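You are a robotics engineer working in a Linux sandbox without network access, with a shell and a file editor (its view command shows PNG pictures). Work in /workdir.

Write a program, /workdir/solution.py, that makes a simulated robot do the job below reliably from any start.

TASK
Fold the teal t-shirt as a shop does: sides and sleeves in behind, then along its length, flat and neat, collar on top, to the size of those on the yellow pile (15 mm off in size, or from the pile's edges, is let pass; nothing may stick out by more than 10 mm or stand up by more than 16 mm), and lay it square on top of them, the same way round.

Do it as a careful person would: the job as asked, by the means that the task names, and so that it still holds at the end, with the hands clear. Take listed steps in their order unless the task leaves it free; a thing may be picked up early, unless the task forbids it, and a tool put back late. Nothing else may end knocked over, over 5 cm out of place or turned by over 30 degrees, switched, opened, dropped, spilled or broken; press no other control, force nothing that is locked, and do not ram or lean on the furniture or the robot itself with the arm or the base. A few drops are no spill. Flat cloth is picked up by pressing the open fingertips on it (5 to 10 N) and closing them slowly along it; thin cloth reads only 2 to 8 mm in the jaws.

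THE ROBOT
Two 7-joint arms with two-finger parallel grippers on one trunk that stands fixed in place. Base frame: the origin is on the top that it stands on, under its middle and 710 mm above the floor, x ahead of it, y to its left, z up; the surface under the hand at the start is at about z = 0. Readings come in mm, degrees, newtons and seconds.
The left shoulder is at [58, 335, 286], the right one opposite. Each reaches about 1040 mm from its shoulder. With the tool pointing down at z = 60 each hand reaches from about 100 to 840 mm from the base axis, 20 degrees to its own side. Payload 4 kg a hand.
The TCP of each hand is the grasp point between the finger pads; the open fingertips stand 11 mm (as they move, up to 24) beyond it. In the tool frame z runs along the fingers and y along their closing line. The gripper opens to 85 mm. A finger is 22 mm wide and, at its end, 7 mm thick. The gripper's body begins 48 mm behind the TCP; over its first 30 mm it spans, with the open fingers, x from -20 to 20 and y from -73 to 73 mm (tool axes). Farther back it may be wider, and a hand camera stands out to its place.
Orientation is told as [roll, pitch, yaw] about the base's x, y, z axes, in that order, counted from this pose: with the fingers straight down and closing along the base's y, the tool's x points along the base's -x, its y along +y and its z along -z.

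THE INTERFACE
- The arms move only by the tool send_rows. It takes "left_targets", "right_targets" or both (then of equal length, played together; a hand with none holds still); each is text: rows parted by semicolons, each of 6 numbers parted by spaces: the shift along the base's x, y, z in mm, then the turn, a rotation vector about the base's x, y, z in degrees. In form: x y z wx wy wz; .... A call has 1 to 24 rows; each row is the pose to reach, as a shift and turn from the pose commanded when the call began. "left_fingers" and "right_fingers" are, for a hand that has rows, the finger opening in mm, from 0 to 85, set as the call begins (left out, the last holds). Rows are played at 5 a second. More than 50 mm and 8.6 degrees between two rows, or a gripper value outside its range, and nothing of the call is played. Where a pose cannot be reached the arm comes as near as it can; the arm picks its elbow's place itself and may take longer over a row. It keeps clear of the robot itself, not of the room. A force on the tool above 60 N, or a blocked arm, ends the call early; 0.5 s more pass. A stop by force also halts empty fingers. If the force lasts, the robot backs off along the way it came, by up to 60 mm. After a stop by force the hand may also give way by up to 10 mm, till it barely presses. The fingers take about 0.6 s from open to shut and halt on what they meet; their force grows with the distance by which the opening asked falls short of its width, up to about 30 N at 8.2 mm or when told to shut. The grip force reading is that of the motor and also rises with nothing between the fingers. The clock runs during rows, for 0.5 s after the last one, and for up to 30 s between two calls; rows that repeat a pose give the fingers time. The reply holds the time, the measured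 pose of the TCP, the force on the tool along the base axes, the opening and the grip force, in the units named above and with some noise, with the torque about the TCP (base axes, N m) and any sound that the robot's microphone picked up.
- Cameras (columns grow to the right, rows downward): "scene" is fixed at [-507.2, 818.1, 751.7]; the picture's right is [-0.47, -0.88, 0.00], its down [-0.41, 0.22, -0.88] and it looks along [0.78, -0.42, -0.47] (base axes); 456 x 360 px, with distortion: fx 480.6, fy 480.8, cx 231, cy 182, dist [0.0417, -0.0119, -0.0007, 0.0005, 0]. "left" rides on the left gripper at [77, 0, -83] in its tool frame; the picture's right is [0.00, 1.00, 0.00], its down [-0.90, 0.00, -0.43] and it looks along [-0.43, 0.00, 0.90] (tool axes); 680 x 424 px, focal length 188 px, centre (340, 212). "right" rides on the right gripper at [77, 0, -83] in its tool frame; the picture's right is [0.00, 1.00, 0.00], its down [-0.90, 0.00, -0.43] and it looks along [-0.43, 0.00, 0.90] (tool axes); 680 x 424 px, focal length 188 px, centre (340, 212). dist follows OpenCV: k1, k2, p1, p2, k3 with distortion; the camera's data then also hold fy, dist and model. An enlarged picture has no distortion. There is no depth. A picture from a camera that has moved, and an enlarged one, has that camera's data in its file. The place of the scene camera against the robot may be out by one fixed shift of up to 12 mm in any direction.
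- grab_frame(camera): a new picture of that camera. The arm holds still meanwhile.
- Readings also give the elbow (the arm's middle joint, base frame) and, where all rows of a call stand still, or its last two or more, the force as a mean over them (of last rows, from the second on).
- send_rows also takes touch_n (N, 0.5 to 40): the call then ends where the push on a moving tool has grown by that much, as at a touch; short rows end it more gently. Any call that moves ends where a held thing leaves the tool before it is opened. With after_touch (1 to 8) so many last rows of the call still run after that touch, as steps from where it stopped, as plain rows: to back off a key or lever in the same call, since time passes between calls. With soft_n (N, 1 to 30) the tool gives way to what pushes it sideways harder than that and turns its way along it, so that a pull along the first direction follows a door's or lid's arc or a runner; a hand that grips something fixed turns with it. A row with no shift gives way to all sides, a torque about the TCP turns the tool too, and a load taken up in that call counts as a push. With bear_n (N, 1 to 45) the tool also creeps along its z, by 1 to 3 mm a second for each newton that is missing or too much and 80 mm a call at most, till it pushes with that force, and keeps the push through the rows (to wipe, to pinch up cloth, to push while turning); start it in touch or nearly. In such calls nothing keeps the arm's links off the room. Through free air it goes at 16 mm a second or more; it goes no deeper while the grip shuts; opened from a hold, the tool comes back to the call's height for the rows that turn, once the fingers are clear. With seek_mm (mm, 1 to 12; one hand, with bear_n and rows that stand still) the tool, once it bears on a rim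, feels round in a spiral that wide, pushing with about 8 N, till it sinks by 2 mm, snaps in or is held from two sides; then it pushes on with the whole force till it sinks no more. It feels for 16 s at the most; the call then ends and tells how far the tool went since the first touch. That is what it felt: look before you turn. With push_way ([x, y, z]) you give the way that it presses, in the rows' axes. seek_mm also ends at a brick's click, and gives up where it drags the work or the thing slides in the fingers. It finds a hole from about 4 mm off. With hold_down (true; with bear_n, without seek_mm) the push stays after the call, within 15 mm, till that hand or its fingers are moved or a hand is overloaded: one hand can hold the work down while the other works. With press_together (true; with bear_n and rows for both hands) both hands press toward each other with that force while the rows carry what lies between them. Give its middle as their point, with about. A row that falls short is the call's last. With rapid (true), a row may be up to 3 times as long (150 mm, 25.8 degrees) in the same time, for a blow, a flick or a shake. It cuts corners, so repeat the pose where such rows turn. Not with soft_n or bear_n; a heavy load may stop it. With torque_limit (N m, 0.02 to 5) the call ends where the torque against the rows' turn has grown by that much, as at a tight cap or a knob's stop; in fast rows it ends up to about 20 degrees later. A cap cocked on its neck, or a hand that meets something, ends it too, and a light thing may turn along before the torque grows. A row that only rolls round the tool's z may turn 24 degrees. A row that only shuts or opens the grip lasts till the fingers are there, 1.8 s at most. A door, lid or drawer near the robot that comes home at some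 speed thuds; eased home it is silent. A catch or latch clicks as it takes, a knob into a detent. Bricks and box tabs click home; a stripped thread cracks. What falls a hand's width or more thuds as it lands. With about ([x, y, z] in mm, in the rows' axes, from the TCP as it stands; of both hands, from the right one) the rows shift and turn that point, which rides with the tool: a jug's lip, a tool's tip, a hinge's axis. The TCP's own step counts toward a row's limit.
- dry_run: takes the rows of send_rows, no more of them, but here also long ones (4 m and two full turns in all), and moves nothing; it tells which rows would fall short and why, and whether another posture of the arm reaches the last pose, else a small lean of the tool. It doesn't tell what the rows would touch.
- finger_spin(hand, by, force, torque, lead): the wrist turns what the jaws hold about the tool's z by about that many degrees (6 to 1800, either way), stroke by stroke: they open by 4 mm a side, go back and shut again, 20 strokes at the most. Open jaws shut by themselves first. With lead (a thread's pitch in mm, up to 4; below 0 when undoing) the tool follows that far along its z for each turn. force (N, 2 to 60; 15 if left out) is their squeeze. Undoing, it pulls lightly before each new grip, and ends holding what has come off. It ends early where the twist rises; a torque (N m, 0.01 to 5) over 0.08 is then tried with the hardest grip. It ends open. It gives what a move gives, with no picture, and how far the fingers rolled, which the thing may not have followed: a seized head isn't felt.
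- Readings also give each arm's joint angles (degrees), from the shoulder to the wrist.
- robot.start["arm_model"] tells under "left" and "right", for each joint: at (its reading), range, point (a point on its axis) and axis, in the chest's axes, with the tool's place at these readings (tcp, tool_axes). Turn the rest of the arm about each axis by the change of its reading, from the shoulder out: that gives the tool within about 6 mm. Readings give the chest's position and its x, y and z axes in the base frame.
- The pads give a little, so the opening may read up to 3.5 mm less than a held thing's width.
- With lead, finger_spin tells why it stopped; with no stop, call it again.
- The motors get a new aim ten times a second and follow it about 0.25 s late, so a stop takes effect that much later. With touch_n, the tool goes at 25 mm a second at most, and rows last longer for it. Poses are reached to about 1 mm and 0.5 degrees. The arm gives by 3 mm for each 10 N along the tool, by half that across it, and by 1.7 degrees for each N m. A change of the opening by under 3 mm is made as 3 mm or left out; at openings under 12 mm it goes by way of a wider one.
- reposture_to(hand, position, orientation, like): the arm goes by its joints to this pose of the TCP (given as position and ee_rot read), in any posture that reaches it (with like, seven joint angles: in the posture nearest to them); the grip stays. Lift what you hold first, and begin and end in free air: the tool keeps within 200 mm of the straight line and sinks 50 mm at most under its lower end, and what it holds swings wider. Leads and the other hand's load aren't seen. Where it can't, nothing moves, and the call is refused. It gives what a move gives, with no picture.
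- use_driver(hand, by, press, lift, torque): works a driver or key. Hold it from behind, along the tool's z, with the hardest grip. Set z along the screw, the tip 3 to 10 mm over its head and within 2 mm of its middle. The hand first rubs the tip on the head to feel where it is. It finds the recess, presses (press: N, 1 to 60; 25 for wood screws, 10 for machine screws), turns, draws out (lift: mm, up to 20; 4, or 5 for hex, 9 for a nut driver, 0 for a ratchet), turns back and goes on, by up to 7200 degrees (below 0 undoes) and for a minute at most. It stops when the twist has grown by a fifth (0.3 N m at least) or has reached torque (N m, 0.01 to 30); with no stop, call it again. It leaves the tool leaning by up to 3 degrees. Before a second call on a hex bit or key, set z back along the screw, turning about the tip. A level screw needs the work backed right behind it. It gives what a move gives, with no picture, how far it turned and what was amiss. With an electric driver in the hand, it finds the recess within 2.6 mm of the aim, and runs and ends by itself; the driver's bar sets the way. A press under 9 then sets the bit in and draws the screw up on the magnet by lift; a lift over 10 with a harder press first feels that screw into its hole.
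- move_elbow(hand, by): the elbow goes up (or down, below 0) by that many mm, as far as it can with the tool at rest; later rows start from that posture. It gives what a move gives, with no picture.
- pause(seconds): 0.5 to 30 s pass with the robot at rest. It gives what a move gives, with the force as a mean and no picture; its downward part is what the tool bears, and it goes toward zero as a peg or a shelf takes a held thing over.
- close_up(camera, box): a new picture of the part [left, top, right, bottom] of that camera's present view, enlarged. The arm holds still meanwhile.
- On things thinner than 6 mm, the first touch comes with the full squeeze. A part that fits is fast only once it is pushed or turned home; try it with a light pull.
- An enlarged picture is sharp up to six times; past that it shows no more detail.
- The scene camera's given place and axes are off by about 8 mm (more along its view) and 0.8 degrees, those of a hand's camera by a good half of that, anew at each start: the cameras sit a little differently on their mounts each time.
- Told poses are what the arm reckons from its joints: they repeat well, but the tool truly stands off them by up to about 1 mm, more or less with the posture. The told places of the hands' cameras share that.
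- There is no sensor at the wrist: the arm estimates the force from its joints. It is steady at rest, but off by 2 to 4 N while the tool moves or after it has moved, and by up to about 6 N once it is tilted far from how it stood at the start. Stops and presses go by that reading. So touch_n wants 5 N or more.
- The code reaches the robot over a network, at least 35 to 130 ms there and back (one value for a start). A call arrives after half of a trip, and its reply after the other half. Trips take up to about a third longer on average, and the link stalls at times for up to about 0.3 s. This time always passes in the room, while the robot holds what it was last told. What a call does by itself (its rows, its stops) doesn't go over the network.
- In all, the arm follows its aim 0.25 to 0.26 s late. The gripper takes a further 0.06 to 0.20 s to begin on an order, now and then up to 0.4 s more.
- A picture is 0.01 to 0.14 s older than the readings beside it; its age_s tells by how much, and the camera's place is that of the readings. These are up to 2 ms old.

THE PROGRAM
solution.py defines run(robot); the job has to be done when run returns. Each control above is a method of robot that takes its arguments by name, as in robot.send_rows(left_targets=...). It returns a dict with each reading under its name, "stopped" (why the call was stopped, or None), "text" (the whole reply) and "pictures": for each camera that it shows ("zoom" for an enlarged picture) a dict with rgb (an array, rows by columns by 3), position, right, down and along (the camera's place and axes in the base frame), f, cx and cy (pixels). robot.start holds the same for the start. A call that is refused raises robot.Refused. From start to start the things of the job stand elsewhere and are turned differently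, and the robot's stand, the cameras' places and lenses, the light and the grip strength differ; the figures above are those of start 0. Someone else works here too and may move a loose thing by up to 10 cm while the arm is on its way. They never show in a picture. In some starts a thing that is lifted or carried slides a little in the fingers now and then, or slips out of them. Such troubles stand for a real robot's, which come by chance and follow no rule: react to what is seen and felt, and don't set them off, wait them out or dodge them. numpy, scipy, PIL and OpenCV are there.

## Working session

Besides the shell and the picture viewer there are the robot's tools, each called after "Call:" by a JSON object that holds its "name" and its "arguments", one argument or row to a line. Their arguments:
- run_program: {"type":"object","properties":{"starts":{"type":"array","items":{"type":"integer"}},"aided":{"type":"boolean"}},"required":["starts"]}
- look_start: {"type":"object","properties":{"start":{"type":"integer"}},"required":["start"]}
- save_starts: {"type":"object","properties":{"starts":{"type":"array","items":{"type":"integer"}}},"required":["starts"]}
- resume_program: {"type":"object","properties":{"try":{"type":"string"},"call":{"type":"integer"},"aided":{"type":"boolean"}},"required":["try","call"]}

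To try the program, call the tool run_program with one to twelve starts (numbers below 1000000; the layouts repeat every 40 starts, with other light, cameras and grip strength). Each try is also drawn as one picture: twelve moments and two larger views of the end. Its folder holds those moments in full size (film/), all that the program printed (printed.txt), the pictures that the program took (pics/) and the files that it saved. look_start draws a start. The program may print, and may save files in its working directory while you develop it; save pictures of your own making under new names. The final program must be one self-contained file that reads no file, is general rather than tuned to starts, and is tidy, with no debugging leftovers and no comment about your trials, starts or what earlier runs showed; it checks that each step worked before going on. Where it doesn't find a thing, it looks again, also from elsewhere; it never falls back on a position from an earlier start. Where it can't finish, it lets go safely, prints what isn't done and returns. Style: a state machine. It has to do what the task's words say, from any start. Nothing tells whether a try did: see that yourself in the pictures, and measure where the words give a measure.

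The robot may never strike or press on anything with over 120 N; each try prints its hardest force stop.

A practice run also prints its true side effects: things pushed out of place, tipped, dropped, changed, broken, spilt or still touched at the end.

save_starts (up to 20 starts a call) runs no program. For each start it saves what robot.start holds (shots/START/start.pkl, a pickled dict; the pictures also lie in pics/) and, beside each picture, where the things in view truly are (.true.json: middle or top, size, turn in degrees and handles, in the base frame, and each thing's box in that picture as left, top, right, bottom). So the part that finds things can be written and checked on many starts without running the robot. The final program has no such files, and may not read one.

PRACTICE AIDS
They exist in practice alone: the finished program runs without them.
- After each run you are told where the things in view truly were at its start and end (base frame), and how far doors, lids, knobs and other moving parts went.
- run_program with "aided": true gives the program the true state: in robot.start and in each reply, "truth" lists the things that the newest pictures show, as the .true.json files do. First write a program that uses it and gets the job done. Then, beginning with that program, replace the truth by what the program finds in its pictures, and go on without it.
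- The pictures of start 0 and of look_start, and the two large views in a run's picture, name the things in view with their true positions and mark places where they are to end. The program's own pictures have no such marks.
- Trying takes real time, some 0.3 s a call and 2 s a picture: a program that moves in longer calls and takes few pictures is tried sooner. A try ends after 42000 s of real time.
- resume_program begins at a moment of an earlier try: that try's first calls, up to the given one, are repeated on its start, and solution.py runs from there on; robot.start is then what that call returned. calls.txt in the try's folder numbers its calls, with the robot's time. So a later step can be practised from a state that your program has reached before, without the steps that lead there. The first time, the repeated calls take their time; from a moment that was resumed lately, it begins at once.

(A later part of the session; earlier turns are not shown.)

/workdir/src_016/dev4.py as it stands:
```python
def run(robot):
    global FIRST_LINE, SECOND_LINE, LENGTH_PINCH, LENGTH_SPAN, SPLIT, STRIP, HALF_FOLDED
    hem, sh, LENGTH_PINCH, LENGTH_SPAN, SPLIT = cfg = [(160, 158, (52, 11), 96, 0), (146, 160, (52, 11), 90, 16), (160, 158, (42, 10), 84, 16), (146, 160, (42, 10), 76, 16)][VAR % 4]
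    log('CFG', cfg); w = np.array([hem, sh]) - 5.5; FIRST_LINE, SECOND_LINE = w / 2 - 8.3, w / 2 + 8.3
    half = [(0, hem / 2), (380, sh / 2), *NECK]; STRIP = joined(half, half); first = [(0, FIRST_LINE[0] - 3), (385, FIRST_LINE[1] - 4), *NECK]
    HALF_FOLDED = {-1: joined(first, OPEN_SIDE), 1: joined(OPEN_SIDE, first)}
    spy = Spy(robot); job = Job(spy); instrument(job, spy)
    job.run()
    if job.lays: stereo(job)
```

```bash
cd /workdir; cat src/b_arms.py src/c_plan.py
```

```text
# ---------------------------------------------------------------- the arms

WRIST_LENGTH = 309.5
# Capsules round an arm: column, upper arm, forearm, wrist, camera, plug, knuckles, fingers.
LIMB_RADII = np.array([50.0, 55.0, 50.0, 45.0, 36.0, 24.0, 26.0, 20.0])
HAND_LIMBS = np.array([[[0, 0, -WRIST_LENGTH], [0, 0, -100]], [[70, 0, -100], [55, 0, -150]],
                       [[-40, 0, -100], [-40, 0, -110]], [[0, -42, -52], [0, 42, -52]],
                       [[0, 0, -40], [0, 0, 0]]], float)
# The camera post between the arms: foot, bracket and pole.
POST_RADII = np.array([48.0, 32.0, 20.0])
POST = np.array([[[0, 0, 0], [0, 0, 40]], [[45, 0, 85], [-90, 0, 85]],
                 [[0, 0, 85], [-260, 0, 1115]]], float)


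class Chain:
    """One arm's kinematics, worked out for many postures at once."""

    def __init__(self, start, hand):
        model = start["arm_model"][hand]
        chest, axes = np.array(start["chest position"], float), np.array(start["chest axes"], float)
        self.at, self.limits = np.array(model["at"], float), np.array(model["range"], float)
        self.points = np.array(model["point"]) @ axes + chest
        self.axes = np.array(model["axis"]) @ axes
        self.axes /= np.linalg.norm(self.axes, axis=1)[:, None]
        self.tcp = np.array(model["tcp"]) @ axes + chest
        self.tool = (np.array(model["tool_axes"]) @ axes).T
        self.foot = self.points[0] * [1, 1, 0]

    def forward(self, joints):
        """TCP, tool axes, and each joint's point and axis."""
        rotation, shift, points, axes = np.eye(3), np.zeros(joints.shape[:-1] + (3,)), [], []
        for i, (point, axis) in enumerate(zip(self.points, self.axes)):
            points.append(rotation @ point + shift)
            axes.append(np.broadcast_to(rotation @ axis, shift.shape))
            rotation = rotation @ turn(axis, joints[..., i] - self.at[i])
            shift = points[-1] - rotation @ point
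        return rotation @ self.tcp + shift, rotation @ self.tool, np.stack(points, -2), np.stack(axes, -2)

    def follow(self, joints, position, axes, rounds=2, swivel=None):
        """The least joint motion that reaches a pose; `swivel` fixes the upper arm's turn."""
        for _ in range(rounds):
            tcp, tool, points, pivots = self.forward(joints)
            twist = 0.5 * np.cross(tool, axes, axis=-2).sum(-1)
            error = np.concatenate([(position - tcp) / 400, twist], -1)
            jacobian = np.concatenate([np.cross(pivots, tcp[:, None] - points) / 400, pivots], -1)
            if swivel is not None:
                error = np.column_stack([error, np.radians(swivel - joints[:, 2])])
                jacobian = np.concatenate([jacobian, np.tile(np.eye(7)[:, 2:3], (len(joints), 1, 1))], -1)
            gram = jacobian.swapaxes(1, 2) @ jacobian + 1e-4 * np.eye(error.shape[1])
            step = (jacobian @ np.linalg.solve(gram, error[..., None]))[..., 0]
            joints = joints + np.degrees(step / np.maximum(1, np.abs(step).max(1, keepdims=True) / 0.5))
        return joints

    def posture(self, position, axes, swivel):
        """Elbow-up postures for the given poses."""
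        wrist = position - WRIST_LENGTH * axes[:, :, 2] - self.foot
        joints = np.tile([0.0, 35, 0, 80, 0, 55, 0], (len(axes), 1))
        joints[:, 0] = np.degrees(np.arctan2(wrist[:, 1], wrist[:, 0])) * self.axes[0, 2]
        _, tool, _, pivots = self.forward(joints)
        sine = np.einsum("ni,ni->n", np.cross(tool[:, :, 1], axes[:, :, 1]), pivots[:, 6])
        joints[:, 6] = np.degrees(np.arctan2(sine, np.einsum("ni,ni->n", tool[:, :, 1], axes[:, :, 1])))
        return wrap(self.follow(joints, position, axes, 9, swivel))

    def limbs(self, joints):
        """The end points of the arm's capsules, and its TCP."""
        tcp, tool, points, _ = self.forward(joints)
        nodes = np.stack([np.broadcast_to(self.foot, tcp.shape)] + [points[..., i, :] for i in (1, 3, 5)], -2)
        hand = tcp[..., None, None, :] + HAND_LIMBS @ tool.swapaxes(-1, -2)[..., None, :, :]
        return np.concatenate([np.stack([nodes[..., :-1, :], nodes[..., 1:, :]], -2), hand], -3), tcp

    def clearance(self, limbs):
        """How far another arm's limbs keep from the upright line through this arm's shoulder."""
        line = self.foot + np.array([[0 * UP, 550 * UP]])
        return (segment_gaps(line, limbs) - LIMB_RADII).min((-1, -2))


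class Room:
    """The space that the arms keep to: over the work and round their own feet."""

    def __init__(self, chains, things=()):
        ring = turn(UP, np.arange(0, 360, 30)) @ X_AXIS
        self.feet = [chain.foot for chain in chains.values()]
        spots = [foot + 190 * ring for foot in self.feet]
        spots += [point + margin * ring for points, margin in things for point in points]
        self.walls = ConvexHull(np.concatenate(spots)[:, :2]).equations

    def depth(self, points):
        return -(points[..., :2] @ self.walls[:, :2].T + self.walls[:, 2]).max(-1)


def arm_trouble(chain, joints, limbs, room):
    """How far postures break the margins to the joint limits, the table, the room and the post."""
    slack = np.minimum(joints - chain.limits[:, 0], chain.limits[:, 1] - joints)
    low = limbs[..., 1:7, :, 2].min(-1) - LIMB_RADII[1:7]
    inside = room.depth(limbs[..., 1:, :, :]).min(-1) - LIMB_RADII[1:]
    post = segment_gaps(limbs[..., 1:, :, :], POST) - LIMB_RADII[1:, None] - POST_RADII
    own = segment_gaps(limbs[..., 3:, :, :], limbs[..., :2, :, :]) - LIMB_RADII[3:, None] - LIMB_RADII[:2]
    return (2 * short_of(slack, np.array([6, 6, 6, 4, 6, 6, 6])).sum(-1) + 2 * short_of(joints[..., 3], 22)
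            + short_of(low.min(-1), 20) + 0.5 * short_of(inside.min(-1), 0)
            + short_of(post.min((-1, -2)), 22) + short_of(own.min((-1, -2)), 18))


def gap_between(left, right):
    return (segment_gaps(left, right) - LIMB_RADII[:, None] - LIMB_RADII).min((-1, -2))


# ---------------------------------------------------------------- planning a two-handed stroke

ARM_GAP = 22.0
SLIGHT_TROUBLE, MOST_TROUBLE = 5.0, 18.0  # How far, in mm, a move may eat into its margins.
FINGER_WIDTH = 22.0
SHUT_REACH, OPEN_REACH = 24.0, 11.0  # How far the fingertips stand beyond the TCP.


class Stroke:
    """The way of the fingertips: of two grips `span` apart on one crease, or of one hand if that is 0.

    A key is (frame, z, lean, stage). The crease lies along the frame's u with its middle at the
    origin, and the cloth is laid down toward -v. `lean` raises the grip at +u over the other.
    `stage` runs from 0 (pinch) over 1 (lifted) and 2 (carried) to 3 (laid down).
    """

    def __init__(self, span, keys, swing=0.0, pitch=0.0, reach=SHUT_REACH, step=60.0):
        self.span, self.swing, self.pitch, self.reach = span, swing, pitch, reach
        table = np.array([[*frame.origin[:2], z, frame.heading, lean, stage] for frame, z, lean, stage in keys])
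        table[:, 3] = np.unwrap(table[:, 3], period=360)
        rows, self.key_rows = [table[0]], [0]
        for a, b in zip(table, table[1:]):
            count = max(1, int(np.ceil(max(np.linalg.norm((b - a)[:3]) / step, abs(b - a)[3] / 6))))
            rows.extend(np.linspace(a, b, count + 1)[1:])
            self.key_rows.append(len(rows) - 1)
        rows = np.array(rows)
        self.middle, self.heading, self.lean, self.stage = rows[:, :3], rows[:, 3], rows[:, 4], rows[:, 5]

    def poses(self, style, hand, numbers):
        """TCP positions and tool axes of one hand, for each set of `numbers`."""
        end, flip = style[hand]
        _, pitch, pitch_change, *rolls = numbers[:, :6].T if hand == "left" else numbers[:, 6:12].T
        blend = np.array([np.interp(self.stage, range(4), row) for row in np.eye(4)])
        roll = np.column_stack(rolls) @ blend[1:]
        pitch = self.pitch + pitch[:, None] + pitch_change[:, None] * np.clip(self.stage - 1, 0, 1)
        swing = np.sin(np.pi * np.clip(self.stage - 1, 0, 1))[:, None] * numbers[:, None, 12:14] * self.swing
        along = turn(UP, self.heading) @ X_AXIS * self.span + self.lean[:, None] * UP
        axes = tool_axes(self.heading, roll, pitch, flip)
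        tips = self.middle + end * along / 2 + np.pad(swing, ((0, 0), (0, 0), (0, 1)))
        tips[..., 2] += FINGER_WIDTH / 2 * np.abs(axes[..., 2, 0])
        return tips - self.reach * axes[..., 2], axes


class Plan:
    """A stroke, with the poses and postures that carry it out."""

    def __init__(self, planner, stroke, style, numbers, room):
        self.stroke, self.style, self.numbers = stroke, style, numbers
        (self.trouble,), joints = planner.roll_out(stroke, style, numbers[None], room)
        self.cost = self.trouble + numbers ** 2 @ planner.PRICE
        self.joints = {hand: track[0] for hand, track in joints.items()}
        self.poses = {hand: list(zip(*(part[0] for part in stroke.poses(style, hand, numbers[None]))))
                      for hand in style}

    def between(self, first, last):
        """Both hands' poses after key `first`, up to key `last`."""
        rows = self.stroke.key_rows
        return {hand: poses[rows[first] + 1:rows[last] + 1] for hand, poses in self.poses.items()}


class Planner:
    """Finds how the hands must lean, and the postures to begin in, for a stroke to be within reach."""

    # For each hand: swivel, pitch, its change in the carry, and roll at stages 1 to 3. Then the carry's swing.
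    SPREAD = np.array([20, 22, 8, 15, 20, 20] * 2 + [12, 12], float)
    BOUND = np.array([70, 55, 45, 50, 55, 55] * 2 + [45, 45], float)
    PRICE = np.array([0.2, 1.0, 4.0, 0.4, 0.4, 0.8] * 2 + [0.2, 0.2]) / 400

    def __init__(self, chains):
        self.chains = chains
        self.random = np.random.default_rng(0)

    def roll_out(self, stroke, style, numbers, room):
        """Trouble along the stroke, and each hand's joints, for each set of numbers."""
        trouble, limbs, joints = 0.0, {}, {}
        for hand in style:
            chain, index = self.chains[hand], HANDS.index(hand)
            position, axes = stroke.poses(style, hand, numbers)
            track = [chain.posture(position[:, 0], axes[:, 0], numbers[:, 6 * index])]
            for row in range(1, position.shape[1]):
                track.append(chain.follow(track[-1], position[:, row], axes[:, row]))
            joints[hand] = np.stack(track, 1)
            limbs[hand], tcp = chain.limbs(joints[hand])
            haste = np.abs(np.diff(joints[hand], axis=1, prepend=joints[hand][:, :1])).max(-1)
            trouble = trouble + (arm_trouble(chain, joints[hand], limbs[hand], room)
                                 + short_of(1.5, np.linalg.norm(tcp - position, axis=-1))
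                                 + short_of(22, haste))
        if len(style) == 2:
            trouble = trouble + short_of(gap_between(*limbs.values()), ARM_GAP)
        else:
            trouble = trouble + short_of(self.chains[other_hand(hand)].clearance(limbs[hand]), 110)
        return 0.7 * trouble.max(1) + 0.6 * trouble.mean(1), joints

    def improve(self, stroke, room, search, rounds, count=70):
        """Cross-entropy search that goes on from an earlier one."""
        for _ in range(rounds):
            numbers = self.random.multivariate_normal(search["mean"], search["spread"], count)
            numbers = np.clip(np.vstack([search["best"], search["mean"], numbers]), -self.BOUND, self.BOUND)
            trouble, _ = self.roll_out(stroke, search["style"], numbers, room)
            cost = trouble + numbers ** 2 @ self.PRICE
            order = np.argsort(cost)[:count // 6]
            steps = numbers[order] - search["mean"]
            search.update(best=numbers[order[0]], cost=cost[order[0]], mean=numbers[order].mean(0),
                          spread=0.6 * search["spread"] + 0.4 * steps.T @ steps / len(order) + 0.1 * np.eye(14))

    def plan(self, stroke, room):
        if stroke.span:
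            styles = [{"left": (end, left), "right": (-end, right)}
                      for end in (1, -1) for left in (0, 1) for right in (0, 1)]
        else:
            styles = [{hand: (0, flip)} for hand in HANDS for flip in (0, 1)]
        searches = [dict(style=style, best=np.zeros(14), mean=np.zeros(14), spread=np.diag(self.SPREAD ** 2))
                    for style in styles]
        for keep, rounds in ((8, 2), (4, 4), (2, 8), (1, 16)):
            searches = searches[:keep]
            for search in searches:
                self.improve(stroke, room, search, rounds)
            searches.sort(key=lambda search: search["cost"])
            if searches[0]["cost"] < 0.05:
                break
        return Plan(self, stroke, searches[0]["style"], searches[0]["best"], room)
```

```bash
cd /workdir; cat src/d_rig.py
```

```text
# ---------------------------------------------------------------- moving the robot

ROWS_PER_CALL = 14
ARM_GIVE = 0.55  # mm for each newton along the tool
EMPTY_JAWS = 1.2
# Ways to lift an arm clear: its swing, the upper arm's rise and the elbow's bend, in degrees.
LIFTS = [(0, 14, 0), (0, 26, 18), (22, 16, 10), (-22, 16, 10), (45, 22, 18), (-45, 22, 18)]


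class Rig:
    """The robot's controls, in absolute poses."""

    def __init__(self, robot):
        self.robot, self.reading, self.random = robot, robot.start, np.random.default_rng(2)
        self.chains = {hand: Chain(robot.start, hand) for hand in HANDS}
        self.aim = {hand: self.pose(hand) for hand in HANDS}
        self.holding = set()

    def pose(self, hand):
        turned = Rotation.from_euler("xyz", self.reading[hand + "_ee_rot"], degrees=True)
        return np.array(self.reading[hand + "_position"], float), turned.as_matrix() @ TOOL_DOWN

    def joints(self, hand):
        return np.array(self.reading[hand + "_joint angles"], float)

    def opening(self, hand):
        return self.reading[hand + "_opening"]

    def row(self, hand, position, axes):
        twist = Rotation.from_matrix(axes @ self.aim[hand][1].T).as_rotvec(degrees=True)
        return " ".join(f"{value:.2f}" for value in np.r_[position - self.aim[hand][0], twist])

    def send(self, paths, fingers=None, **options):
        """One call of rows; `paths` holds a list of poses for each hand that moves."""
        for hand, path in paths.items():
            options[hand + "_targets"] = "; ".join(self.row(hand, *pose) for pose in path)
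            if fingers is not None:
                options[hand + "_fingers"] = float(fingers)
        try:
            self.reading = self.robot.send_rows(**options)
            fault = self.reading["stopped"]
        except self.robot.Refused as refusal:
            self.reading, fault = self.robot.pause(seconds=0.5), str(refusal)
        for hand, path in paths.items():
            (position, axes), (goal, turned) = self.pose(hand), path[-1]
            if "bear_n" in options:
                goal = np.r_[goal[:2], position[2] - ARM_GIVE * options["bear_n"]]
            elif not fault and np.linalg.norm(position - goal) > 15:
                fault = f"the {hand} hand fell short"
            elif np.linalg.norm(self.reading[hand + "_ft_force"]) < 4:
                goal = position
            self.aim[hand] = (position, axes) if fault else (goal, turned)
        for hand in [hand for hand in self.holding if self.opening(hand) < EMPTY_JAWS]:
            self.holding.remove(hand)
            fault = f"the cloth slipped from the {hand} hand"
        if fault:
            raise Setback(fault)

    def play(self, paths, fingers=None, step=45.0, **options):
        """Move through the poses, in rows of at most `step` mm."""
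        rows = {hand: [self.aim[hand]] for hand in paths}
        for goals in zip(*paths.values()):
            legs = {}
            for hand, (position, axes) in zip(paths, goals):
                here, turned = rows[hand][-1]
                legs[hand] = here, turned, position - here, Rotation.from_matrix(axes @ turned.T).as_rotvec()
            count = int(1 + max(max(np.linalg.norm(shift) / step, np.degrees(np.linalg.norm(twist)) / 8)
                                for _, _, shift, twist in legs.values()))
            for hand, (here, turned, shift, twist) in legs.items():
                rows[hand] += [(here + share * shift, Rotation.from_rotvec(share * twist).as_matrix() @ turned)
                               for share in np.arange(1, count + 1) / count]
        total = len(next(iter(rows.values())))
        for chunk in np.array_split(np.arange(1, total), -(-(total - 1) // ROWS_PER_CALL)):
            self.send({hand: [path[i] for i in chunk] for hand, path in rows.items()}, fingers, **options)

    def shift(self, hands, by, fingers=None, **options):
        self.play({hand: [(self.aim[hand][0] + by, self.aim[hand][1])] for hand in hands}, fingers, **options)

    def set_fingers(self, hands, opening):
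        self.holding -= set(hands)
        self.send({hand: [self.aim[hand]] for hand in hands}, opening)

    def pinch(self, hands, force):
        """Press the open fingertips on the cloth and close them along it."""
        press = dict(bear_n=force, push_way=[0, 0, -1])
        self.send({hand: [(self.aim[hand][0] - depth * UP, self.aim[hand][1]) for depth in (1.5, 3, 3)]
                   for hand in hands}, **press)
        try:
            self.send({hand: [self.aim[hand]] for hand in hands}, 0, **press)
        except Setback:
            self.set_fingers(hands, 0)
        self.holding |= {hand for hand in hands if self.opening(hand) > EMPTY_JAWS}

    def draw_back(self, hands):
        """Draw open fingers out of the cloth along their own length."""
        self.play({hand: [(self.aim[hand][0] - 22 * self.aim[hand][1][:, 2] + 10 * UP, self.aim[hand][1])]
                   for hand in hands})

    def postures_near(self, hand, joints, room, count):
        """`joints` and random postures like it, with their limbs and how badly each is placed."""
        swing, rise, fold, twist = self.random.uniform([-130, -10, -15, -60], [130, 50, 60, 60], (count, 4)).T
        change = np.column_stack([swing, -rise, 0 * rise, fold, 0 * rise, rise - fold, twist])
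        postures = joints + np.vstack([np.zeros(7), change])
        limbs, tcp = self.chains[hand].limbs(postures)
        trouble = 2 * arm_trouble(self.chains[hand], postures, limbs, room) + short_of(tcp[:, 2], 150)
        return postures, limbs, trouble

    def aside(self, hand, way, room, sight=None):
        """Joints for the other arm that keep it clear of a hand's limbs on their `way`, and out of its sight."""
        other = other_hand(hand)
        postures, limbs, cost = self.postures_near(other, self.joints(other), room, 500)
        cost += 2 * short_of(gap_between(limbs[:, None], way).min(1), 45)
        cost += 0.01 * np.abs(postures - postures[0]).sum(1)
        if sight is not None:
            cost += 0.5 * short_of(segment_gaps(sight, limbs[:, 1:]) - LIMB_RADII[1:], 25).max((-1, -2))
        return {other: postures[np.argmin(cost)]}

    def stops(self, hand, goal, room, extra):
        """Postures that an arm may pass through on its way to `goal`, with `extra` random ones near each end."""
        here = self.joints(hand)
        stops = [here, goal, (here + goal) / 2]
        for end in (here, goal):
            stops += [end + [swing, -rise, 0, fold, 0, rise - fold, 0] for swing, rise, fold in LIFTS]
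            postures, _, trouble = self.postures_near(hand, end, room, 10 * extra)
            stops += list(postures[1:][np.argsort(trouble[1:], kind="stable")[:extra]])
        return np.array(stops)

    def leg_troubles(self, hand, stops, room):
        """Trouble of each joint move between a hand's stops, for each stop of the other arm."""
        chain, nodes, other = self.chains[hand], stops[hand], other_hand(hand)
        share = np.linspace(0, 1, 13)[:, None]
        joints = nodes[:, None, None] * (1 - share) + nodes[None, :, None] * share
        limbs, tcp = chain.limbs(joints)
        stray = np.linalg.norm(tcp - tcp[:, :, :1] * (1 - share) - tcp[:, :, -1:] * share, axis=-1)
        floor = min(140, tcp[0, 0, 0, 2] - 3, tcp[1, 1, 0, 2] - 3)
        trouble = arm_trouble(chain, joints, limbs, room) + short_of(150, stray) + short_of(tcp[..., 2], floor)
        gaps = np.array([gap_between(limbs, still) for still in self.chains[other].limbs(stops[other])[0]])
        return (trouble + short_of(gaps, ARM_GAP))[..., 1:].max(-1)

    def route_through(self, stops, room):
        """The cheapest order of one-armed moves from each arm's first stop to its second, and its worst trouble."""
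        size = len(stops["left"])
        trouble, cost = np.zeros((2,) + (size,) * 4)
        for hand in HANDS:
            legs = self.leg_troubles(hand, stops, room)
            lengths = 10 + np.abs(stops[hand][:, None] - stops[hand]).max(-1) / 20
            for still in range(size):
                place = np.s_[:, still, :, still] if hand == "left" else np.s_[still, :, still, :]
                trouble[place], cost[place] = legs[still], lengths + 4 * legs[still]
        _, before = csgraph.dijkstra(cost.reshape(size ** 2, -1), indices=0, return_predecessors=True)
        node = tuple(int(np.abs(stops[hand][1] - stops[hand][0]).max() > 0.01) for hand in HANDS)
        moves, worst = [], 0.0
        while node != (0, 0):
            last = divmod(int(before[node[0] * size + node[1]]), size)
            moved = int(node[0] == last[0])
            moves.insert(0, (HANDS[moved], stops[HANDS[moved]][node[moved]]))
            node, worst = last, max(worst, trouble[last + node])
        return moves, worst

    def route(self, goals, room, tries=(0, 4, 4, 4)):
        """Moves that bring empty hands to the joint angles in `goals`, and the worst trouble on the way."""
        routes = []
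        for extra in tries:
            stops = {hand: self.stops(hand, goals.get(hand, self.joints(hand)), room, extra) for hand in HANDS}
            routes.append(self.route_through(stops, room))
            if routes[-1][1] < SLIGHT_TROUBLE:
                break
        return min(routes, key=lambda route: route[1])

    def travel(self, moves, trouble):
        if trouble > MOST_TROUBLE:
            raise Setback("the arms find no clear way")
        for hand, joints in moves:
            position, axes, _, _ = self.chains[hand].forward(joints)
            orientation = Rotation.from_matrix(axes @ TOOL_DOWN).as_euler("xyz", degrees=True)
            try:
                self.reading = self.robot.reposture_to(hand=hand, position=position.tolist(),
                                                       orientation=orientation.tolist(), like=joints.tolist())
            except self.robot.Refused:
                way = self.chains[hand].forward(np.linspace(self.joints(hand), joints, 13)[1:])
                self.play({hand: list(zip(*way[:2]))})
                continue
            self.aim[hand] = self.pose(hand) if self.reading["stopped"] else (position, axes)
            if self.reading["stopped"]:
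                raise Setback(self.reading["stopped"])
```

```bash
cd /workdir; cat src/e_see.py src/e_eyes.py
```

```text
# ---------------------------------------------------------------- reading pictures

def joined(right, left):
    """A whole outline, counter-clockwise in (u, v), from its two halves."""
    return np.vstack([np.array(right, float) * [1, -1], left[::-1]])


# Half outlines, with u from the hem edge toward the collar.
NECK = [(388, 60), (397, 50), (389, 38), (383.5, 10)]
OPEN_SIDE = [(0, 148.5), (231, 150.5), (217, 187), (296, 236), (335, 179), (352, 146), *NECK]
FIRST_SIDE, STRIP_SIDE = [(0, 68), (385, 63), *NECK], [(0, 77), (380, 78), *NECK]
PILE_SIDE = [(0, 20), (4, 55), (10, 76), (21, 83), (156, 85), (168, 78), (180, 55), (189, 45), (183, 18)]
SHIRT, STRIP, PILE = (joined(half, half) for half in (OPEN_SIDE, STRIP_SIDE, PILE_SIDE))
HALF_FOLDED = {-1: joined(FIRST_SIDE, OPEN_SIDE), 1: joined(OPEN_SIDE, FIRST_SIDE)}
# The top shirt of the pile: its box in its own frame, its top, and the height of its visible rim.
PILE_LOW, PILE_HIGH = np.array([-3.5, -90.0]), np.array([195.5, 90.0])
PILE_MIDDLE, PILE_TOP, PILE_RIM = 96.0, 41.0, 30.0
STRIP_LENGTH, PACKET_TOP = 395.0, PILE_TOP + 13
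CLEAR_ROWS = 222  # Below this row a hand camera sees its own fingers.


class View:
    """A picture, with the means to lay it flat on a level plane."""

    def __init__(self, picture, correction=np.zeros(6), clear_slope=np.inf):
        self.told = np.array(picture["position"], float), np.array([picture[n] for n in ("right", "down", "along")]).T
        self.eye, self.axes = self.corrected(correction)
        self.focal = np.array([picture["f"], picture.get("fy", picture["f"])])
        self.centre = np.array([picture["cx"], picture["cy"]])
        self.radial = picture.get("dist", [0, 0])[:2]
        self.clear_slope = clear_slope
        self.rgb = cv2.GaussianBlur(np.asarray(picture["rgb"], np.float32), (0, 0), 0.7)

    def corrected(self, correction):
        """The camera's place and axes, given its shift and turn on the mount."""
        eye, axes = self.told
        return eye + axes @ correction[:3], axes @ Rotation.from_rotvec(correction[3:], degrees=True).as_matrix()

    def project(self, points):
        """Pixels of points, and whether they are in clear sight."""
        rays = (points - self.eye) @ self.axes
        slope = rays[..., :2] / np.maximum(rays[..., 2:], 1)
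        square = np.minimum((slope ** 2).sum(-1, keepdims=True), 1)
        pixels = self.centre + self.focal * slope * (1 + self.radial[0] * square + self.radial[1] * square ** 2)
        steep = self.eye[2] - points[..., 2] > 0.3 * np.linalg.norm(rays, axis=-1)
        inside = ((pixels > 1) & (pixels < np.array(self.rgb.shape[1::-1]) - 2)).all(-1)
        return pixels, inside & steep & (rays[..., 2] > 1) & (slope[..., 1] < self.clear_slope)

    def shades(self, points):
        """How teal and how yellow a grid of points looks, and which of them are in sight."""
        pixels, seen = self.project(points)
        red, green, blue = np.moveaxis(cv2.remap(self.rgb, pixels.astype(np.float32), None, cv2.INTER_LINEAR), -1, 0)
        light = (red + green + blue) / 3 + 8
        teal, yellow = ((green + blue) / 2 - red) / light, (green - blue) / light
        return {"teal": np.where(np.abs(yellow) < 0.17, teal, np.minimum(teal, 0.1)),
                "yellow": np.where(np.abs(red - green - 0.3 * light) < 0.3 * light, yellow, np.minimum(yellow, 0.3)),
                "seen": seen}


class Colour:
    """The shade that marks a cloth: `sure` inside it, `edge` on its outline, `bare` beside it."""

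    def __init__(self, name, sure, edge, bare):
        self.name, self.sure, self.edge, self.bare = name, sure, edge, bare


TEAL, YELLOW = Colour("teal", 0.27, 0.11, -0.14), Colour("yellow", 0.5, 0.45, 0.36)


class Sheet:
    """A level grid of points in a frame."""

    def __init__(self, frame, low, high, z, pitch):
        self.frame, self.low, self.z, self.pitch = frame, np.array(low, float), z, pitch
        self.u, self.v = np.meshgrid(*(np.arange(a, b, pitch) for a, b in zip(low, high)), indexing="ij")
        self.points = frame.at(self.u, self.v, z)

    def at(self, rows, columns):
        return self.frame.at(self.low[0] + self.pitch * rows, self.low[1] + self.pitch * columns, self.z)


def evidence(views, sheet, colour):
    """+1 where any view shows the cloth, below 0 where they show something else, 0 where unknown."""
    cloth, bare = np.zeros((2, *sheet.u.shape), bool)
    for view in views:
        shade = view.shades(sheet.points)
        cloth |= shade["seen"] & (shade[colour.name] > colour.sure)
        bare |= shade["seen"] & (shade[colour.name] < colour.bare)
    cloth = ndimage.binary_fill_holes(ndimage.binary_opening(cloth, iterations=2))
    return np.where(cloth, 1.0, -0.4 * bare).astype(np.float32)


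def best_match(votes, sheet, shape, headings=range(-180, 180, 5)):
    """The place of a shape that agrees best with the votes, the share of it seen there, and their overlap."""
    middle = (shape.min(0) + shape.max(0)) / 2
    half = int(np.linalg.norm(shape - middle, axis=1).max() / sheet.pitch) + 7
    size, padded, best = 2 * half + 1, np.pad(votes, half), (-np.inf,)
    for heading in headings:
        corners = np.round((shape - middle) @ turn(UP, heading)[:2, :2].T / sheet.pitch + half).astype(np.int32)
        inside = cv2.fillPoly(np.zeros((size, size), np.uint8), [corners[:, ::-1].copy()], 1)
        stencil = (1.6 * inside - 0.6 * cv2.dilate(inside, np.ones((11, 11), np.uint8))).astype(np.float32)
        _, score, _, (column, row) = cv2.minMaxLoc(cv2.matchTemplate(padded, stencil, cv2.TM_CCORR))
        if score > best[0]:
            covered = padded[row:row + size, column:column + size][inside > 0]
            frame = Frame(sheet.at(row, column), sheet.frame.heading + heading).moved(*-middle)
            overlap = (covered > 0).sum() / max(1, (votes > 0).sum() + (covered < 0).sum())
            best = score, frame, (covered > 0).mean(), overlap
    return best[1:]


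def trace(view, sheet, colour):
    """The outline of the largest patch of a colour where it is in clear sight, and how much of it that is."""
    shade = view.shades(sheet.points)
    patches, count = ndimage.label(ndimage.binary_opening(shade["seen"] & (shade[colour.name] > colour.edge), iterations=2))
    weights = ndimage.sum(shade[colour.name] > colour.sure, patches, range(count + 1))[1:]
    if not count or weights.max() * sheet.pitch ** 2 < 4000:
        return np.zeros((0, 3)), 0.0
    patch = (patches == 1 + np.argmax(weights)).astype(np.uint8)
    columns, rows = max(cv2.findContours(patch, cv2.RETR_EXTERNAL, cv2.CHAIN_APPROX_NONE)[0], key=len)[::2, 0].T
    beside = ndimage.binary_dilation((shade["teal"] < TEAL.bare) & (patch == 0), iterations=6)
    clear = (beside & ndimage.binary_erosion(shade["seen"], iterations=3))[rows, columns]
    return sheet.at(rows[clear], columns[clear]), clear.mean()


def distances(points, shape):
    """Signed distances of (u, v) points from a shape's outline, outside being positive."""
    sides = np.roll(shape, -1, 0) - shape
    offsets = points[:, None, :2] - shape
    offsets = offsets - np.clip((offsets * sides).sum(-1) / (sides ** 2).sum(-1), 0, 1)[..., None] * sides
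    nearest = np.linalg.norm(offsets, axis=-1).argmin(1)
    offset, side = offsets[np.arange(len(points)), nearest], sides[nearest]
    return np.linalg.norm(offset, axis=1) * np.sign(offset[:, 0] * side[:, 1] - offset[:, 1] * side[:, 0])


def fit_shape(outline, frame, shape):
    """The frame near `frame` in which a shape lies on an outline, and the share of the outline that fits."""
    if len(outline) < 30:
        return frame, 0.0
    pivot = frame.moved(shape[:, 0].mean(), 0)

    def place(numbers):
        return pivot.moved(*numbers).moved(-shape[:, 0].mean(), 0)

    numbers = np.zeros(3)
    for loss, scale in (("soft_l1", 8), ("cauchy", 2)):
        numbers = optimize.least_squares(lambda x: distances(place(x).local(outline), shape), numbers,
                                         loss=loss, f_scale=scale, diff_step=1e-3, x_scale=[3, 3, 1]).x
    return place(numbers), np.mean(np.abs(distances(place(numbers).local(outline), shape)) < 7)


def fit_pile(outline, heading):
    """The frame of the pile's top shirt, whichever way round it lies, and the share of the outline that fits."""
    middle = Frame((outline.min(0) + outline.max(0)) / 2, heading)
    fits = [fit_shape(outline, middle.moved(0, 0, by).moved(-PILE_MIDDLE, 0), PILE) for by in range(0, 360, 45)]
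    return min(fits, key=lambda fit: np.minimum(np.abs(distances(fit[0].local(outline), PILE)), 12).mean())


def shift_between(first, second, shape):
    """How far a shape's points lie apart in two frames, on average."""
    return np.linalg.norm(first.at(*shape.T) - second.at(*shape.T), axis=1).mean()


def surround(shape, margin):
    """The u and v of eight points that lie `margin` outside a shape."""
    ways = (turn(UP, np.arange(22.5, 360, 45)) @ X_AXIS)[:, :2]
    return (shape[np.argmax(shape @ ways.T, 0)] + margin * ways).T


def calibrate(sightings, frame):
    """A camera's shift and turn on its mount, and the flat shirt's frame, from (view, outline) pairs."""
    rays = [(outline[::3] - view.eye) @ view.axes for view, outline in sightings]

    def misfit(numbers):
        errors = [numbers[3:] / [3, 3, 3, 0.3, 0.3, 0.3]]
        for (view, outline), own in zip(sightings, rays):
            eye, axes = view.corrected(numbers[3:])
            ways = own @ axes.T
            points = eye + ways * (outline[0, 2] - eye[2]) / ways[:, 2:]
            errors.append(0.4 * np.clip(distances(frame.moved(*numbers[:3]).local(points), SHIRT), -25, 25))
        return np.concatenate(errors)

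    numbers = optimize.least_squares(misfit, np.full(9, 0.01), loss="soft_l1").x
    return numbers[3:], frame.moved(*numbers[:3])


def edge_line(points, side, low, high):
    """Offset and slope of one side's edge between u = `low` and `high`, for (u, v) points."""
    middle = (points[:, 1].min() + points[:, 1].max()) / 2
    edge = points[(points[:, 0] > low) & (points[:, 0] < high) & (side * (points[:, 1] - middle) > 0)]
    if len(edge) < 10:
        raise Setback("an edge of the shirt is out of sight")
    return optimize.least_squares(lambda x: x[0] + x[1] * edge[:, 0] - edge[:, 1], [np.median(edge[:, 1]), 0],
                                  loss="cauchy", f_scale=2, x_scale=[100, 1]).x


# ---------------------------------------------------------------- pointing the hand cameras

class Eyes:
    """Takes pictures with the hand cameras from places where nothing is in the way."""

    def __init__(self, rig):
        self.rig, self.random = rig, np.random.default_rng(1)
        self.mount, self.lens, self.corrections = {}, {}, {}
        for hand in HANDS:
            picture, (position, axes) = rig.robot.start["pictures"][hand], rig.pose(hand)
            self.mount[hand] = ((np.array(picture["position"]) - position) @ axes,
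                                axes.T @ np.array([picture[name] for name in ("right", "down", "along")]).T)
            self.lens[hand] = picture["f"], np.array([picture["cx"], picture["cy"]]), picture["rgb"].shape[1]

    def viewpoint(self, hand, points, room, unlike=()):
        """Joints that bring all `points` into the hand's picture, and what that view costs."""
        chain, (offset, camera), (focal, centre, width) = self.rig.chains[hand], self.mount[hand], self.lens[hand]
        middle = points.mean(0)
        mean, spread = np.array([0, 0, 380, 0, 0, 0, 0.0]), np.array([110, 110, 90, 150, 18, 18, 12.0])
        numbers = self.random.normal(mean, spread, (900, 7))
        for shrink in (0.35, 0.15, 0.06, 0.0):
            axes = tool_axes(*numbers[:, 3:6].T)
            eye = middle + numbers[:, :3]
            joints = chain.posture(eye - axes @ offset, axes, numbers[:, 6])
            limbs, tcp = chain.limbs(joints)
            rays = (points - eye[:, None]) @ axes @ camera
            pixels = centre + focal * rays[..., :2] / np.maximum(rays[..., 2:], 1)
            outside = short_of(pixels, 12).sum(-1) + short_of([width - 12, CLEAR_ROWS], pixels).sum(-1)
            sight = np.stack(np.broadcast_arrays(eye[:, None], points), -2)
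            hidden = short_of(segment_gaps(sight, limbs[:, :3]) - LIMB_RADII[:3], 5).max(-1).mean(-1)
            crowded = short_of(self.rig.chains[other_hand(hand)].clearance(limbs), 150)
            alike = sum(1 + np.cos(np.radians(numbers[:, 3] - yaw)) for yaw in unlike)
            cost = (2 * arm_trouble(chain, joints, limbs, room) + np.linalg.norm(tcp + axes @ offset - eye, axis=1)
                    + short_of(tcp[:, 2], 170) + 0.6 * outside.mean(-1) + 0.1 * outside.max(-1) + hidden
                    + 0.3 * crowded + 4 * alike + 0.02 * numbers[:, 2] + 0.04 * np.hypot(*numbers[:, :2].T)
                    + 0.005 * np.abs(joints - self.rig.joints(hand)).sum(1))
            best = np.argsort(cost)[:6]
            chosen = numbers[best]
            numbers = np.vstack([chosen, self.random.normal(np.repeat(chosen, 50, 0), shrink * spread)])
        return dict(hand=hand, joints=joints[best[0]], cost=cost[best[0]], yaw=chosen[0, 3],
                    limbs=limbs[best[0]], sight=sight[best[0]])

    def face(self, points, room, hands, unlike, favour):
        """Move the better placed camera over `points`; a calibrated one may cost `favour` more."""
        options = []
        for tries in ((0,), (0, 4), (4, 4)):
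            views = [self.viewpoint(hand, points, room, unlike) for hand in hands]
            for view in views:
                view["cost"] += favour * (view["hand"] not in self.corrections)
            for view in sorted(views, key=lambda view: view["cost"]):
                goals = self.rig.aside(view["hand"], view["limbs"][None], room, view["sight"])
                moves, trouble = self.rig.route({view["hand"]: view["joints"], **goals}, room, tries)
                options.append((view["cost"] + 6 * trouble, view, moves, trouble))
                if trouble < SLIGHT_TROUBLE:
                    break
            _, view, moves, trouble = min(options, key=lambda option: option[0])
            if options[-1][-1] < SLIGHT_TROUBLE and view["hand"] in self.corrections or trouble < 1:
                break
        self.rig.travel(moves, trouble)
        return view["hand"], view["yaw"]

    def read(self, camera, picture):
        if camera not in HANDS:
            return View(picture)
        focal, centre, _ = self.lens[camera]
        return View(picture, self.corrections.get(camera, np.zeros(6)), (CLEAR_ROWS + 8 - centre[1]) / focal)

    def take(self, camera):
        return self.read(camera, self.rig.robot.grab_frame(camera=camera)["pictures"][camera])
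```

```bash
cd /workdir; cat src/devbase.py src/dev4.py; cat rep2.py; cat an.py; cat ed.py; ls runs | tail -30
```

```text
import os, time, pickle, builtins, traceback
_log = open('log.txt', 'w')
def log(*a): builtins.print(*a, file=_log, flush=True)
START = int(os.getcwd().split('start')[-1]); VAR = START // 40
class Spy:
    def __init__(s, robot):
        s.r = robot; s.start = robot.start; s.Refused = robot.Refused; s.n = 0; s.tag = 'start'; s.t0 = time.time(); s.truth = {}; s.last = robot.start; s.note(robot.start)
    def note(s, r):
        for t in r.get('truth', []):
            if t['name'].startswith('teal'): s.truth['shirt'] = t
            if t['name'].startswith('folded'): s.truth['top' if t['centre'][2] > 20 else 'low'] = t
    def keep(s, r, cam, z=''):
        s.note(r); p = list(r['pictures'].values())[0]
        pickle.dump(dict(pic=p, truth=r.get('truth'), hand=cam, corr=s.job.eyes.corrections.get(cam, np.zeros(6)), pile=s.job.pile and (s.job.pile.origin, s.job.pile.heading), shirt=s.job.shirt and (s.job.shirt.origin, s.job.shirt.heading)), open('v%02d_%s%s.pkl' % (s.n, s.tag, z), 'wb')); s.n += 1
        t = s.truth.get('shirt')
        if t and not z and any(x['name'].startswith('teal') for x in r.get('truth', [])): log('   T', {k: t[k] for k in ('centre', 'corners', 'top_z', 'own_corners', 'neck')})
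        return r
    def grab_frame(s, camera): return s.keep(s.r.grab_frame(camera=camera), camera)
    def close_up(s, camera, box): return s.keep(s.r.close_up(camera=camera, box=box), camera, 'z')
    def show(s, what):
        l = s.last; log(what, 't=%.1f' % l['time'], 'real %.0f' % (time.time() - s.t0), l['stopped'] or '')
        for h in HANDS: log('    ', h, l[h + '_position'], l[h + '_ee_rot'], 'F', l[h + '_ft_force'], 'op', l[h + '_opening'], 'J', l[h + '_joint angles'])
    def send_rows(s, **k):
        s.last = s.r.send_rows(**k); s.show('shut' if k.get('left_fingers', k.get('right_fingers')) == 0 else 'rows'); return s.last
    def reposture_to(s, **k):
        try: s.last = s.r.reposture_to(**k)
        except s.Refused as e: log('REFUSED', e, k['hand'], np.round(k['position']), np.round(k['orientation']), np.round(k['like'])); raise
        s.show('post'); return s.last
    def pause(s, **k):
        s.last = s.r.pause(**k); s.show('PAUSE'); return s.last
def instrument(job, spy):
    spy.job = job
    def wrap_state(name):
        f = getattr(job, name)
        def g(*a, **k):
            spy.tag = name; log('STATE', name)
            try: out = f(*a, **k)
            except Setback as e: log('SETBACK', name, e); raise
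            log('  shirt', job.shirt and (job.shirt.origin[:2].round(1).tolist(), round(job.shirt.heading, 1)), 'pile', job.pile and (job.pile.origin[:2].round(1).tolist(), round(job.pile.heading, 1)))
            return out
        g.__name__ = name
        setattr(job, name, g)
    for name in dir(Job):
        if name.split('_')[0] in ('find', 'measure', 'fold', 'check', 'spread', 'lay', 'slide', 'return', 'smooth', 'recover') and name not in ('fold_side',): wrap_state(name)
    plan = job.planner.plan
    def p(*a, **k):
        r = plan(*a, **k); log('plan', spy.tag, 'trouble %.1f cost %.1f' % (r.trouble, r.cost), r.style, r.numbers.round().astype(int).tolist()); return r
    job.planner.plan = p
    def watch(name, show, owner=None):
        f = getattr(owner, name) if owner else globals()[name]
        def g(*a, **k):
            r = f(*a, **k); m = show(a, r)
            if m is not None: log('  ' + name, m)
            return r
        setattr(owner, name, g) if owner else globals().__setitem__(name, g)
    watch('best_match', lambda a, r: 'share %.2f overlap %.2f' % r[1:]); watch('fit_pile', lambda a, r: '%.2f' % r[1])
    watch('edge_line', lambda a, r: (a[1], (r @ [[1, 1], [22, 345]]).round(1).tolist()))
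    watch('new_place', lambda a, r: (a[2].name, r and round(shift_between(r, a[0], a[1]), 1)), job)
    watch('route', lambda a, r: 'n %d trouble %.1f' % (len(r[0]), r[1]) if r[1] > 1 else None, job.rig)
    def tr(a, r):
        if spy.tag == 'check_packet' and len(r[0]):
            p = job.pile.local(r[0])[:, :2]; return 'seen %.2f packet %s' % (r[1], np.r_[PILE_LOW - p.min(0), p.max(0) - PILE_HIGH].round().astype(int).tolist())
        if not spy.tag.startswith('fold'): return 'seen %.2f' % r[1]
    watch('trace', tr)
    look = job.look
    def l(points, *a, **k):
        r = look(points, *a, **k)
        if spy.tag in ('check_shirt', 'check_packet'):
            px = r[0].project(points)[0]; spy.close_up(r[1], [int(x) for x in (*np.maximum(px.min(0) - 10, 0), *np.minimum(px.max(0) + 10, [680, 424]))])
        return r
    job.look = l
def stereo(job, tag='end'):
    spy = job.rig.robot; spy.tag = tag; pts = job.pile.box(PILE_LOW - 25, PILE_HIGH + 25, PILE_TOP + 15)
    try:
        view, hand, _ = job.look(pts); home = job.rig.aim[hand]
        for k, d in enumerate(((0, 0), (-45, -25), (25, -60), (-10, 35))):
            if k: job.rig.play({hand: [(home[0] + [*d, 0], home[1])]}); view = job.eyes.take(hand)
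            px = view.project(pts)[0]; spy.close_up(hand, [int(x) for x in (*np.maximum(px.min(0), 0), *np.minimum(px.max(0), [680, 424]))])
    except Setback as e: log('stereo', e)
def run(robot):
    spy = Spy(robot); job = Job(spy); instrument(job, spy)
    job.run()
    if job.laid and not os.environ.get('V'): stereo(job)
import sys,glob,re,ast,numpy as np,cv2
from v2 import *
ims=[];strips=[]
for a in sys.argv[1:]:
  for d in sorted(glob.glob('runs/'+a),key=lambda s:(s[:8],int(s.split('start')[1]))):
    try: L=open(d+'/log.txt').read().split('\n')
    except OSError: continue
    n=d.split('start')[1];out=[];jaws=[];ed=[];side=0;pl=[0]*14
    for i,l in enumerate(L):
        if l.startswith('shut'): jaws.append('/'.join(re.search(r'op (\S+)',L[i+k])[1] for k in (1,2)))
        if l.startswith('  edge_line'): ed.append(ast.literal_eval(l[12:])[1])
        if 'packet [' in l: out.append(l[l.index('['):])
        if l.startswith('plan fold_onto') and len(jaws)<3 and "'left'" in l and "'right'" in l: pl=ast.literal_eval(l[l.rindex('['):])
        if l.startswith('SETBACK'): out.append(l[8:60])
        if l.startswith('  new_place') and 'None' not in l: out.append(l[12:])
    P=load(d,'check_packetz');S=load(d,'measure_pile');Z=load(d,'check_shirtz')
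    if S: o,h=S[0]['shirt'];side=int(np.sign(np.cross([np.cos(np.radians(h)),np.sin(np.radians(h)),0],S[0]['pile'][0]-o)[2]))
    print(n,'jaws',*jaws,'| w',np.round(np.array(ed[-1])-ed[-2]).astype(int) if ed else '','2nd',side,*out,'| pitch',pl[1],pl[7],'roll',pl[5],pl[11],'| top',P and P[-1]['truth'] and teal(P[-1])['top_z'])
    for r in P[-1:]:
        o,h=r['pile'];res=1.0;im=rect(fix(r),o,h,-35,225,-125,125,res,54);cv2.rectangle(im,(35,30),(215,229),(0,0,255),1)
        cv2.putText(im,n+(' top %.0f'%teal(r)['top_z'] if r['truth'] else ''),(5,15),0,.45,(0,0,255),1);ims.append(im)
    if S and Z:
        o,h=S[-1]['shirt'];im=rect(fix(Z[-1]),o,h,-30,420,-125,125,1.2,9);cv2.putText(im,n,(5,15),0,.45,(0,0,255),1);strips.append(im)
cv2.imwrite('tmp/m.png',mont(ims,6));cv2.imwrite('tmp/s.png',mont(strips,6))
import sys,glob,re,ast,pickle
from v2 import load
exec(open('solution.py').read().split('import os, time')[0])
def view(r): return View(r['pic'],r['corr'])
def marks(v,fr,z,ulo,uhi):
    sh=Sheet(fr,(ulo,-150),(uhi,150),z,1);o,_=trace(v,sh,TEAL);p=fr.local(o)[:,:2]
    px,_=v.project(sh.points);c=cv2.remap(v.rgb,px.astype('f4'),None,1);s=v.shades(sh.points)
    body=ndimage.binary_fill_holes(s['teal']>.11);fl=ndimage.binary_opening(body&(s['teal']<0.03),iterations=3)
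    l,n=ndimage.label(fl);f=l==1+np.argmax(ndimage.sum(fl,l,range(1,n+1))) if n else fl
    flower=np.array([sh.u[f].mean(),sh.v[f].mean()]) if n else np.zeros(2)
    best=(9e9,)
    neck=np.array([(388,-60),(397,-50),(389,-38),(383.5,-10),(383.5,10),(389,38),(397,50),(388,60)]);top=p[p[:,0]>p[:,0].max()-32]
    for dv in np.arange(-30,31):
        q=top[np.abs(top[:,1]-dv)<60]
        if len(q)<20: continue
        r=q[:,0]-np.interp(q[:,1]-dv,neck[:,1],neck[:,0]);A=np.c_[np.ones(len(q)),q[:,1]];e=np.abs(r-A@np.linalg.lstsq(A,r,rcond=None)[0]).mean()
        if e<best[0]: best=e,dv
    return p,flower,best[1]
rows=[]
for a in sys.argv[1:]:
  for d in sorted(glob.glob('runs/'+a),key=lambda s:(s[:8],int(s.split('start')[1]))):
    Z=load(d,'check_shirtz');P=load(d,'check_packetz');S2=load(d,'fold_second_side');M=load(d,'measure_pile')
    if len(Z)!=2 or not P: continue
    L=open(d+'/log.txt').read().split('\n');f1=Frame(*S2[0]['shirt']);o,_=trace(view(Z[0]),Sheet(f1,(-30,-260),(430,260),6,1),TEAL);q=f1.local(o)
    side=1 if q[:,1].max()<-q[:,1].min() else -1
    c1=side*edge_line(q,side,20,350)@[[1,1],[22,345]]
    f2=Frame(*M[0]['shirt']);p,fl,nv=marks(view(Z[1]),f2,9,-30,430);mid=np.interp(345,[fl[0],390],[fl[1],nv])
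    e1,e2=[s*(edge_line(p,s,20,350)@[[1,1],[22,345]]) for s in (side,-side)]
    pf=Frame(*P[0]['pile']);pp,pfl,pn=marks(view(P[0]),pf,54,-40,240)
    up=pp[pp[:,0]>110];lo=pp[(pp[:,0]<45)&(pp[:,0]>10)];w=lambda x,s:(s*x[:,1]).max()
    pl=[l for l in L if l.startswith('plan fold_second')][-1];st=ast.literal_eval(pl[pl.index('{'):pl.index('}')+1]);nu=ast.literal_eval(pl[pl.rindex('['):])
    sh=[h for h in HANDS if st[h][0]==side][0];k=6*HANDS.index(sh)
    p3=[l for l in L if l.startswith('plan fold_onto') and "'left'" in l and "'right'" in l][-1];s3=ast.literal_eval(p3[p3.index('{'):p3.index('}')+1]);n3=ast.literal_eval(p3[p3.rindex('['):])
    dr=(n3[11]-n3[5])*-s3['left'][0]
    print(d[5:].replace('_start',':').ljust(8),'%2d'%side,'c1 %3.0f %3.0f'%tuple(c1),'| strip hem %3.0f sh %3.0f = %3.0f+%3.0f'%(e1[0]+e2[0],e1[1]+e2[1],e1[1]-side*mid,e2[1]+side*mid),'| pack %3.0f = %3.0f+%3.0f'%(w(up,1)+w(up,-1),w(up,side)-side*pn,w(up,-side)+side*pn),'low %3.0f'%(w(lo,1)+w(lo,-1)),'neck %3d droll %3d'%(pn,dr),'cen %3.0f %3.0f'%((w(up,1)-w(up,-1))/2,(w(lo,1)-w(lo,-1))/2),'u %3.0f %3.0f'%(pp[:,0].min(),pp[:,0].max()))
def sub(path, old, new, count=1):
    path='/workdir/src/'+path; s=open(path).read(); assert old in s, (path, old[:60]); open(path,'w').write(s.replace(old,new,count))
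def between(path, a, b, new):
    path='/workdir/src/'+path; s=open(path).read(); i=s.index(a); j=s.index(b,i) if b else len(s); open(path,'w').write(s[:i]+new+s[j:])
015_start4
015_start7
015_start8
016_start107
016_start11
016_start112
016_start141
016_start154
016_start157
016_start28
016_start50
016_start54
016_start65
016_start81
016_start9
017_start112
018_start112
019_start112
020_start17
020_start2
020_start35
020_start46
020_start49
020_start60
020_start61
020_start63
020_start73
020_start76
020_start87
020_start94
```

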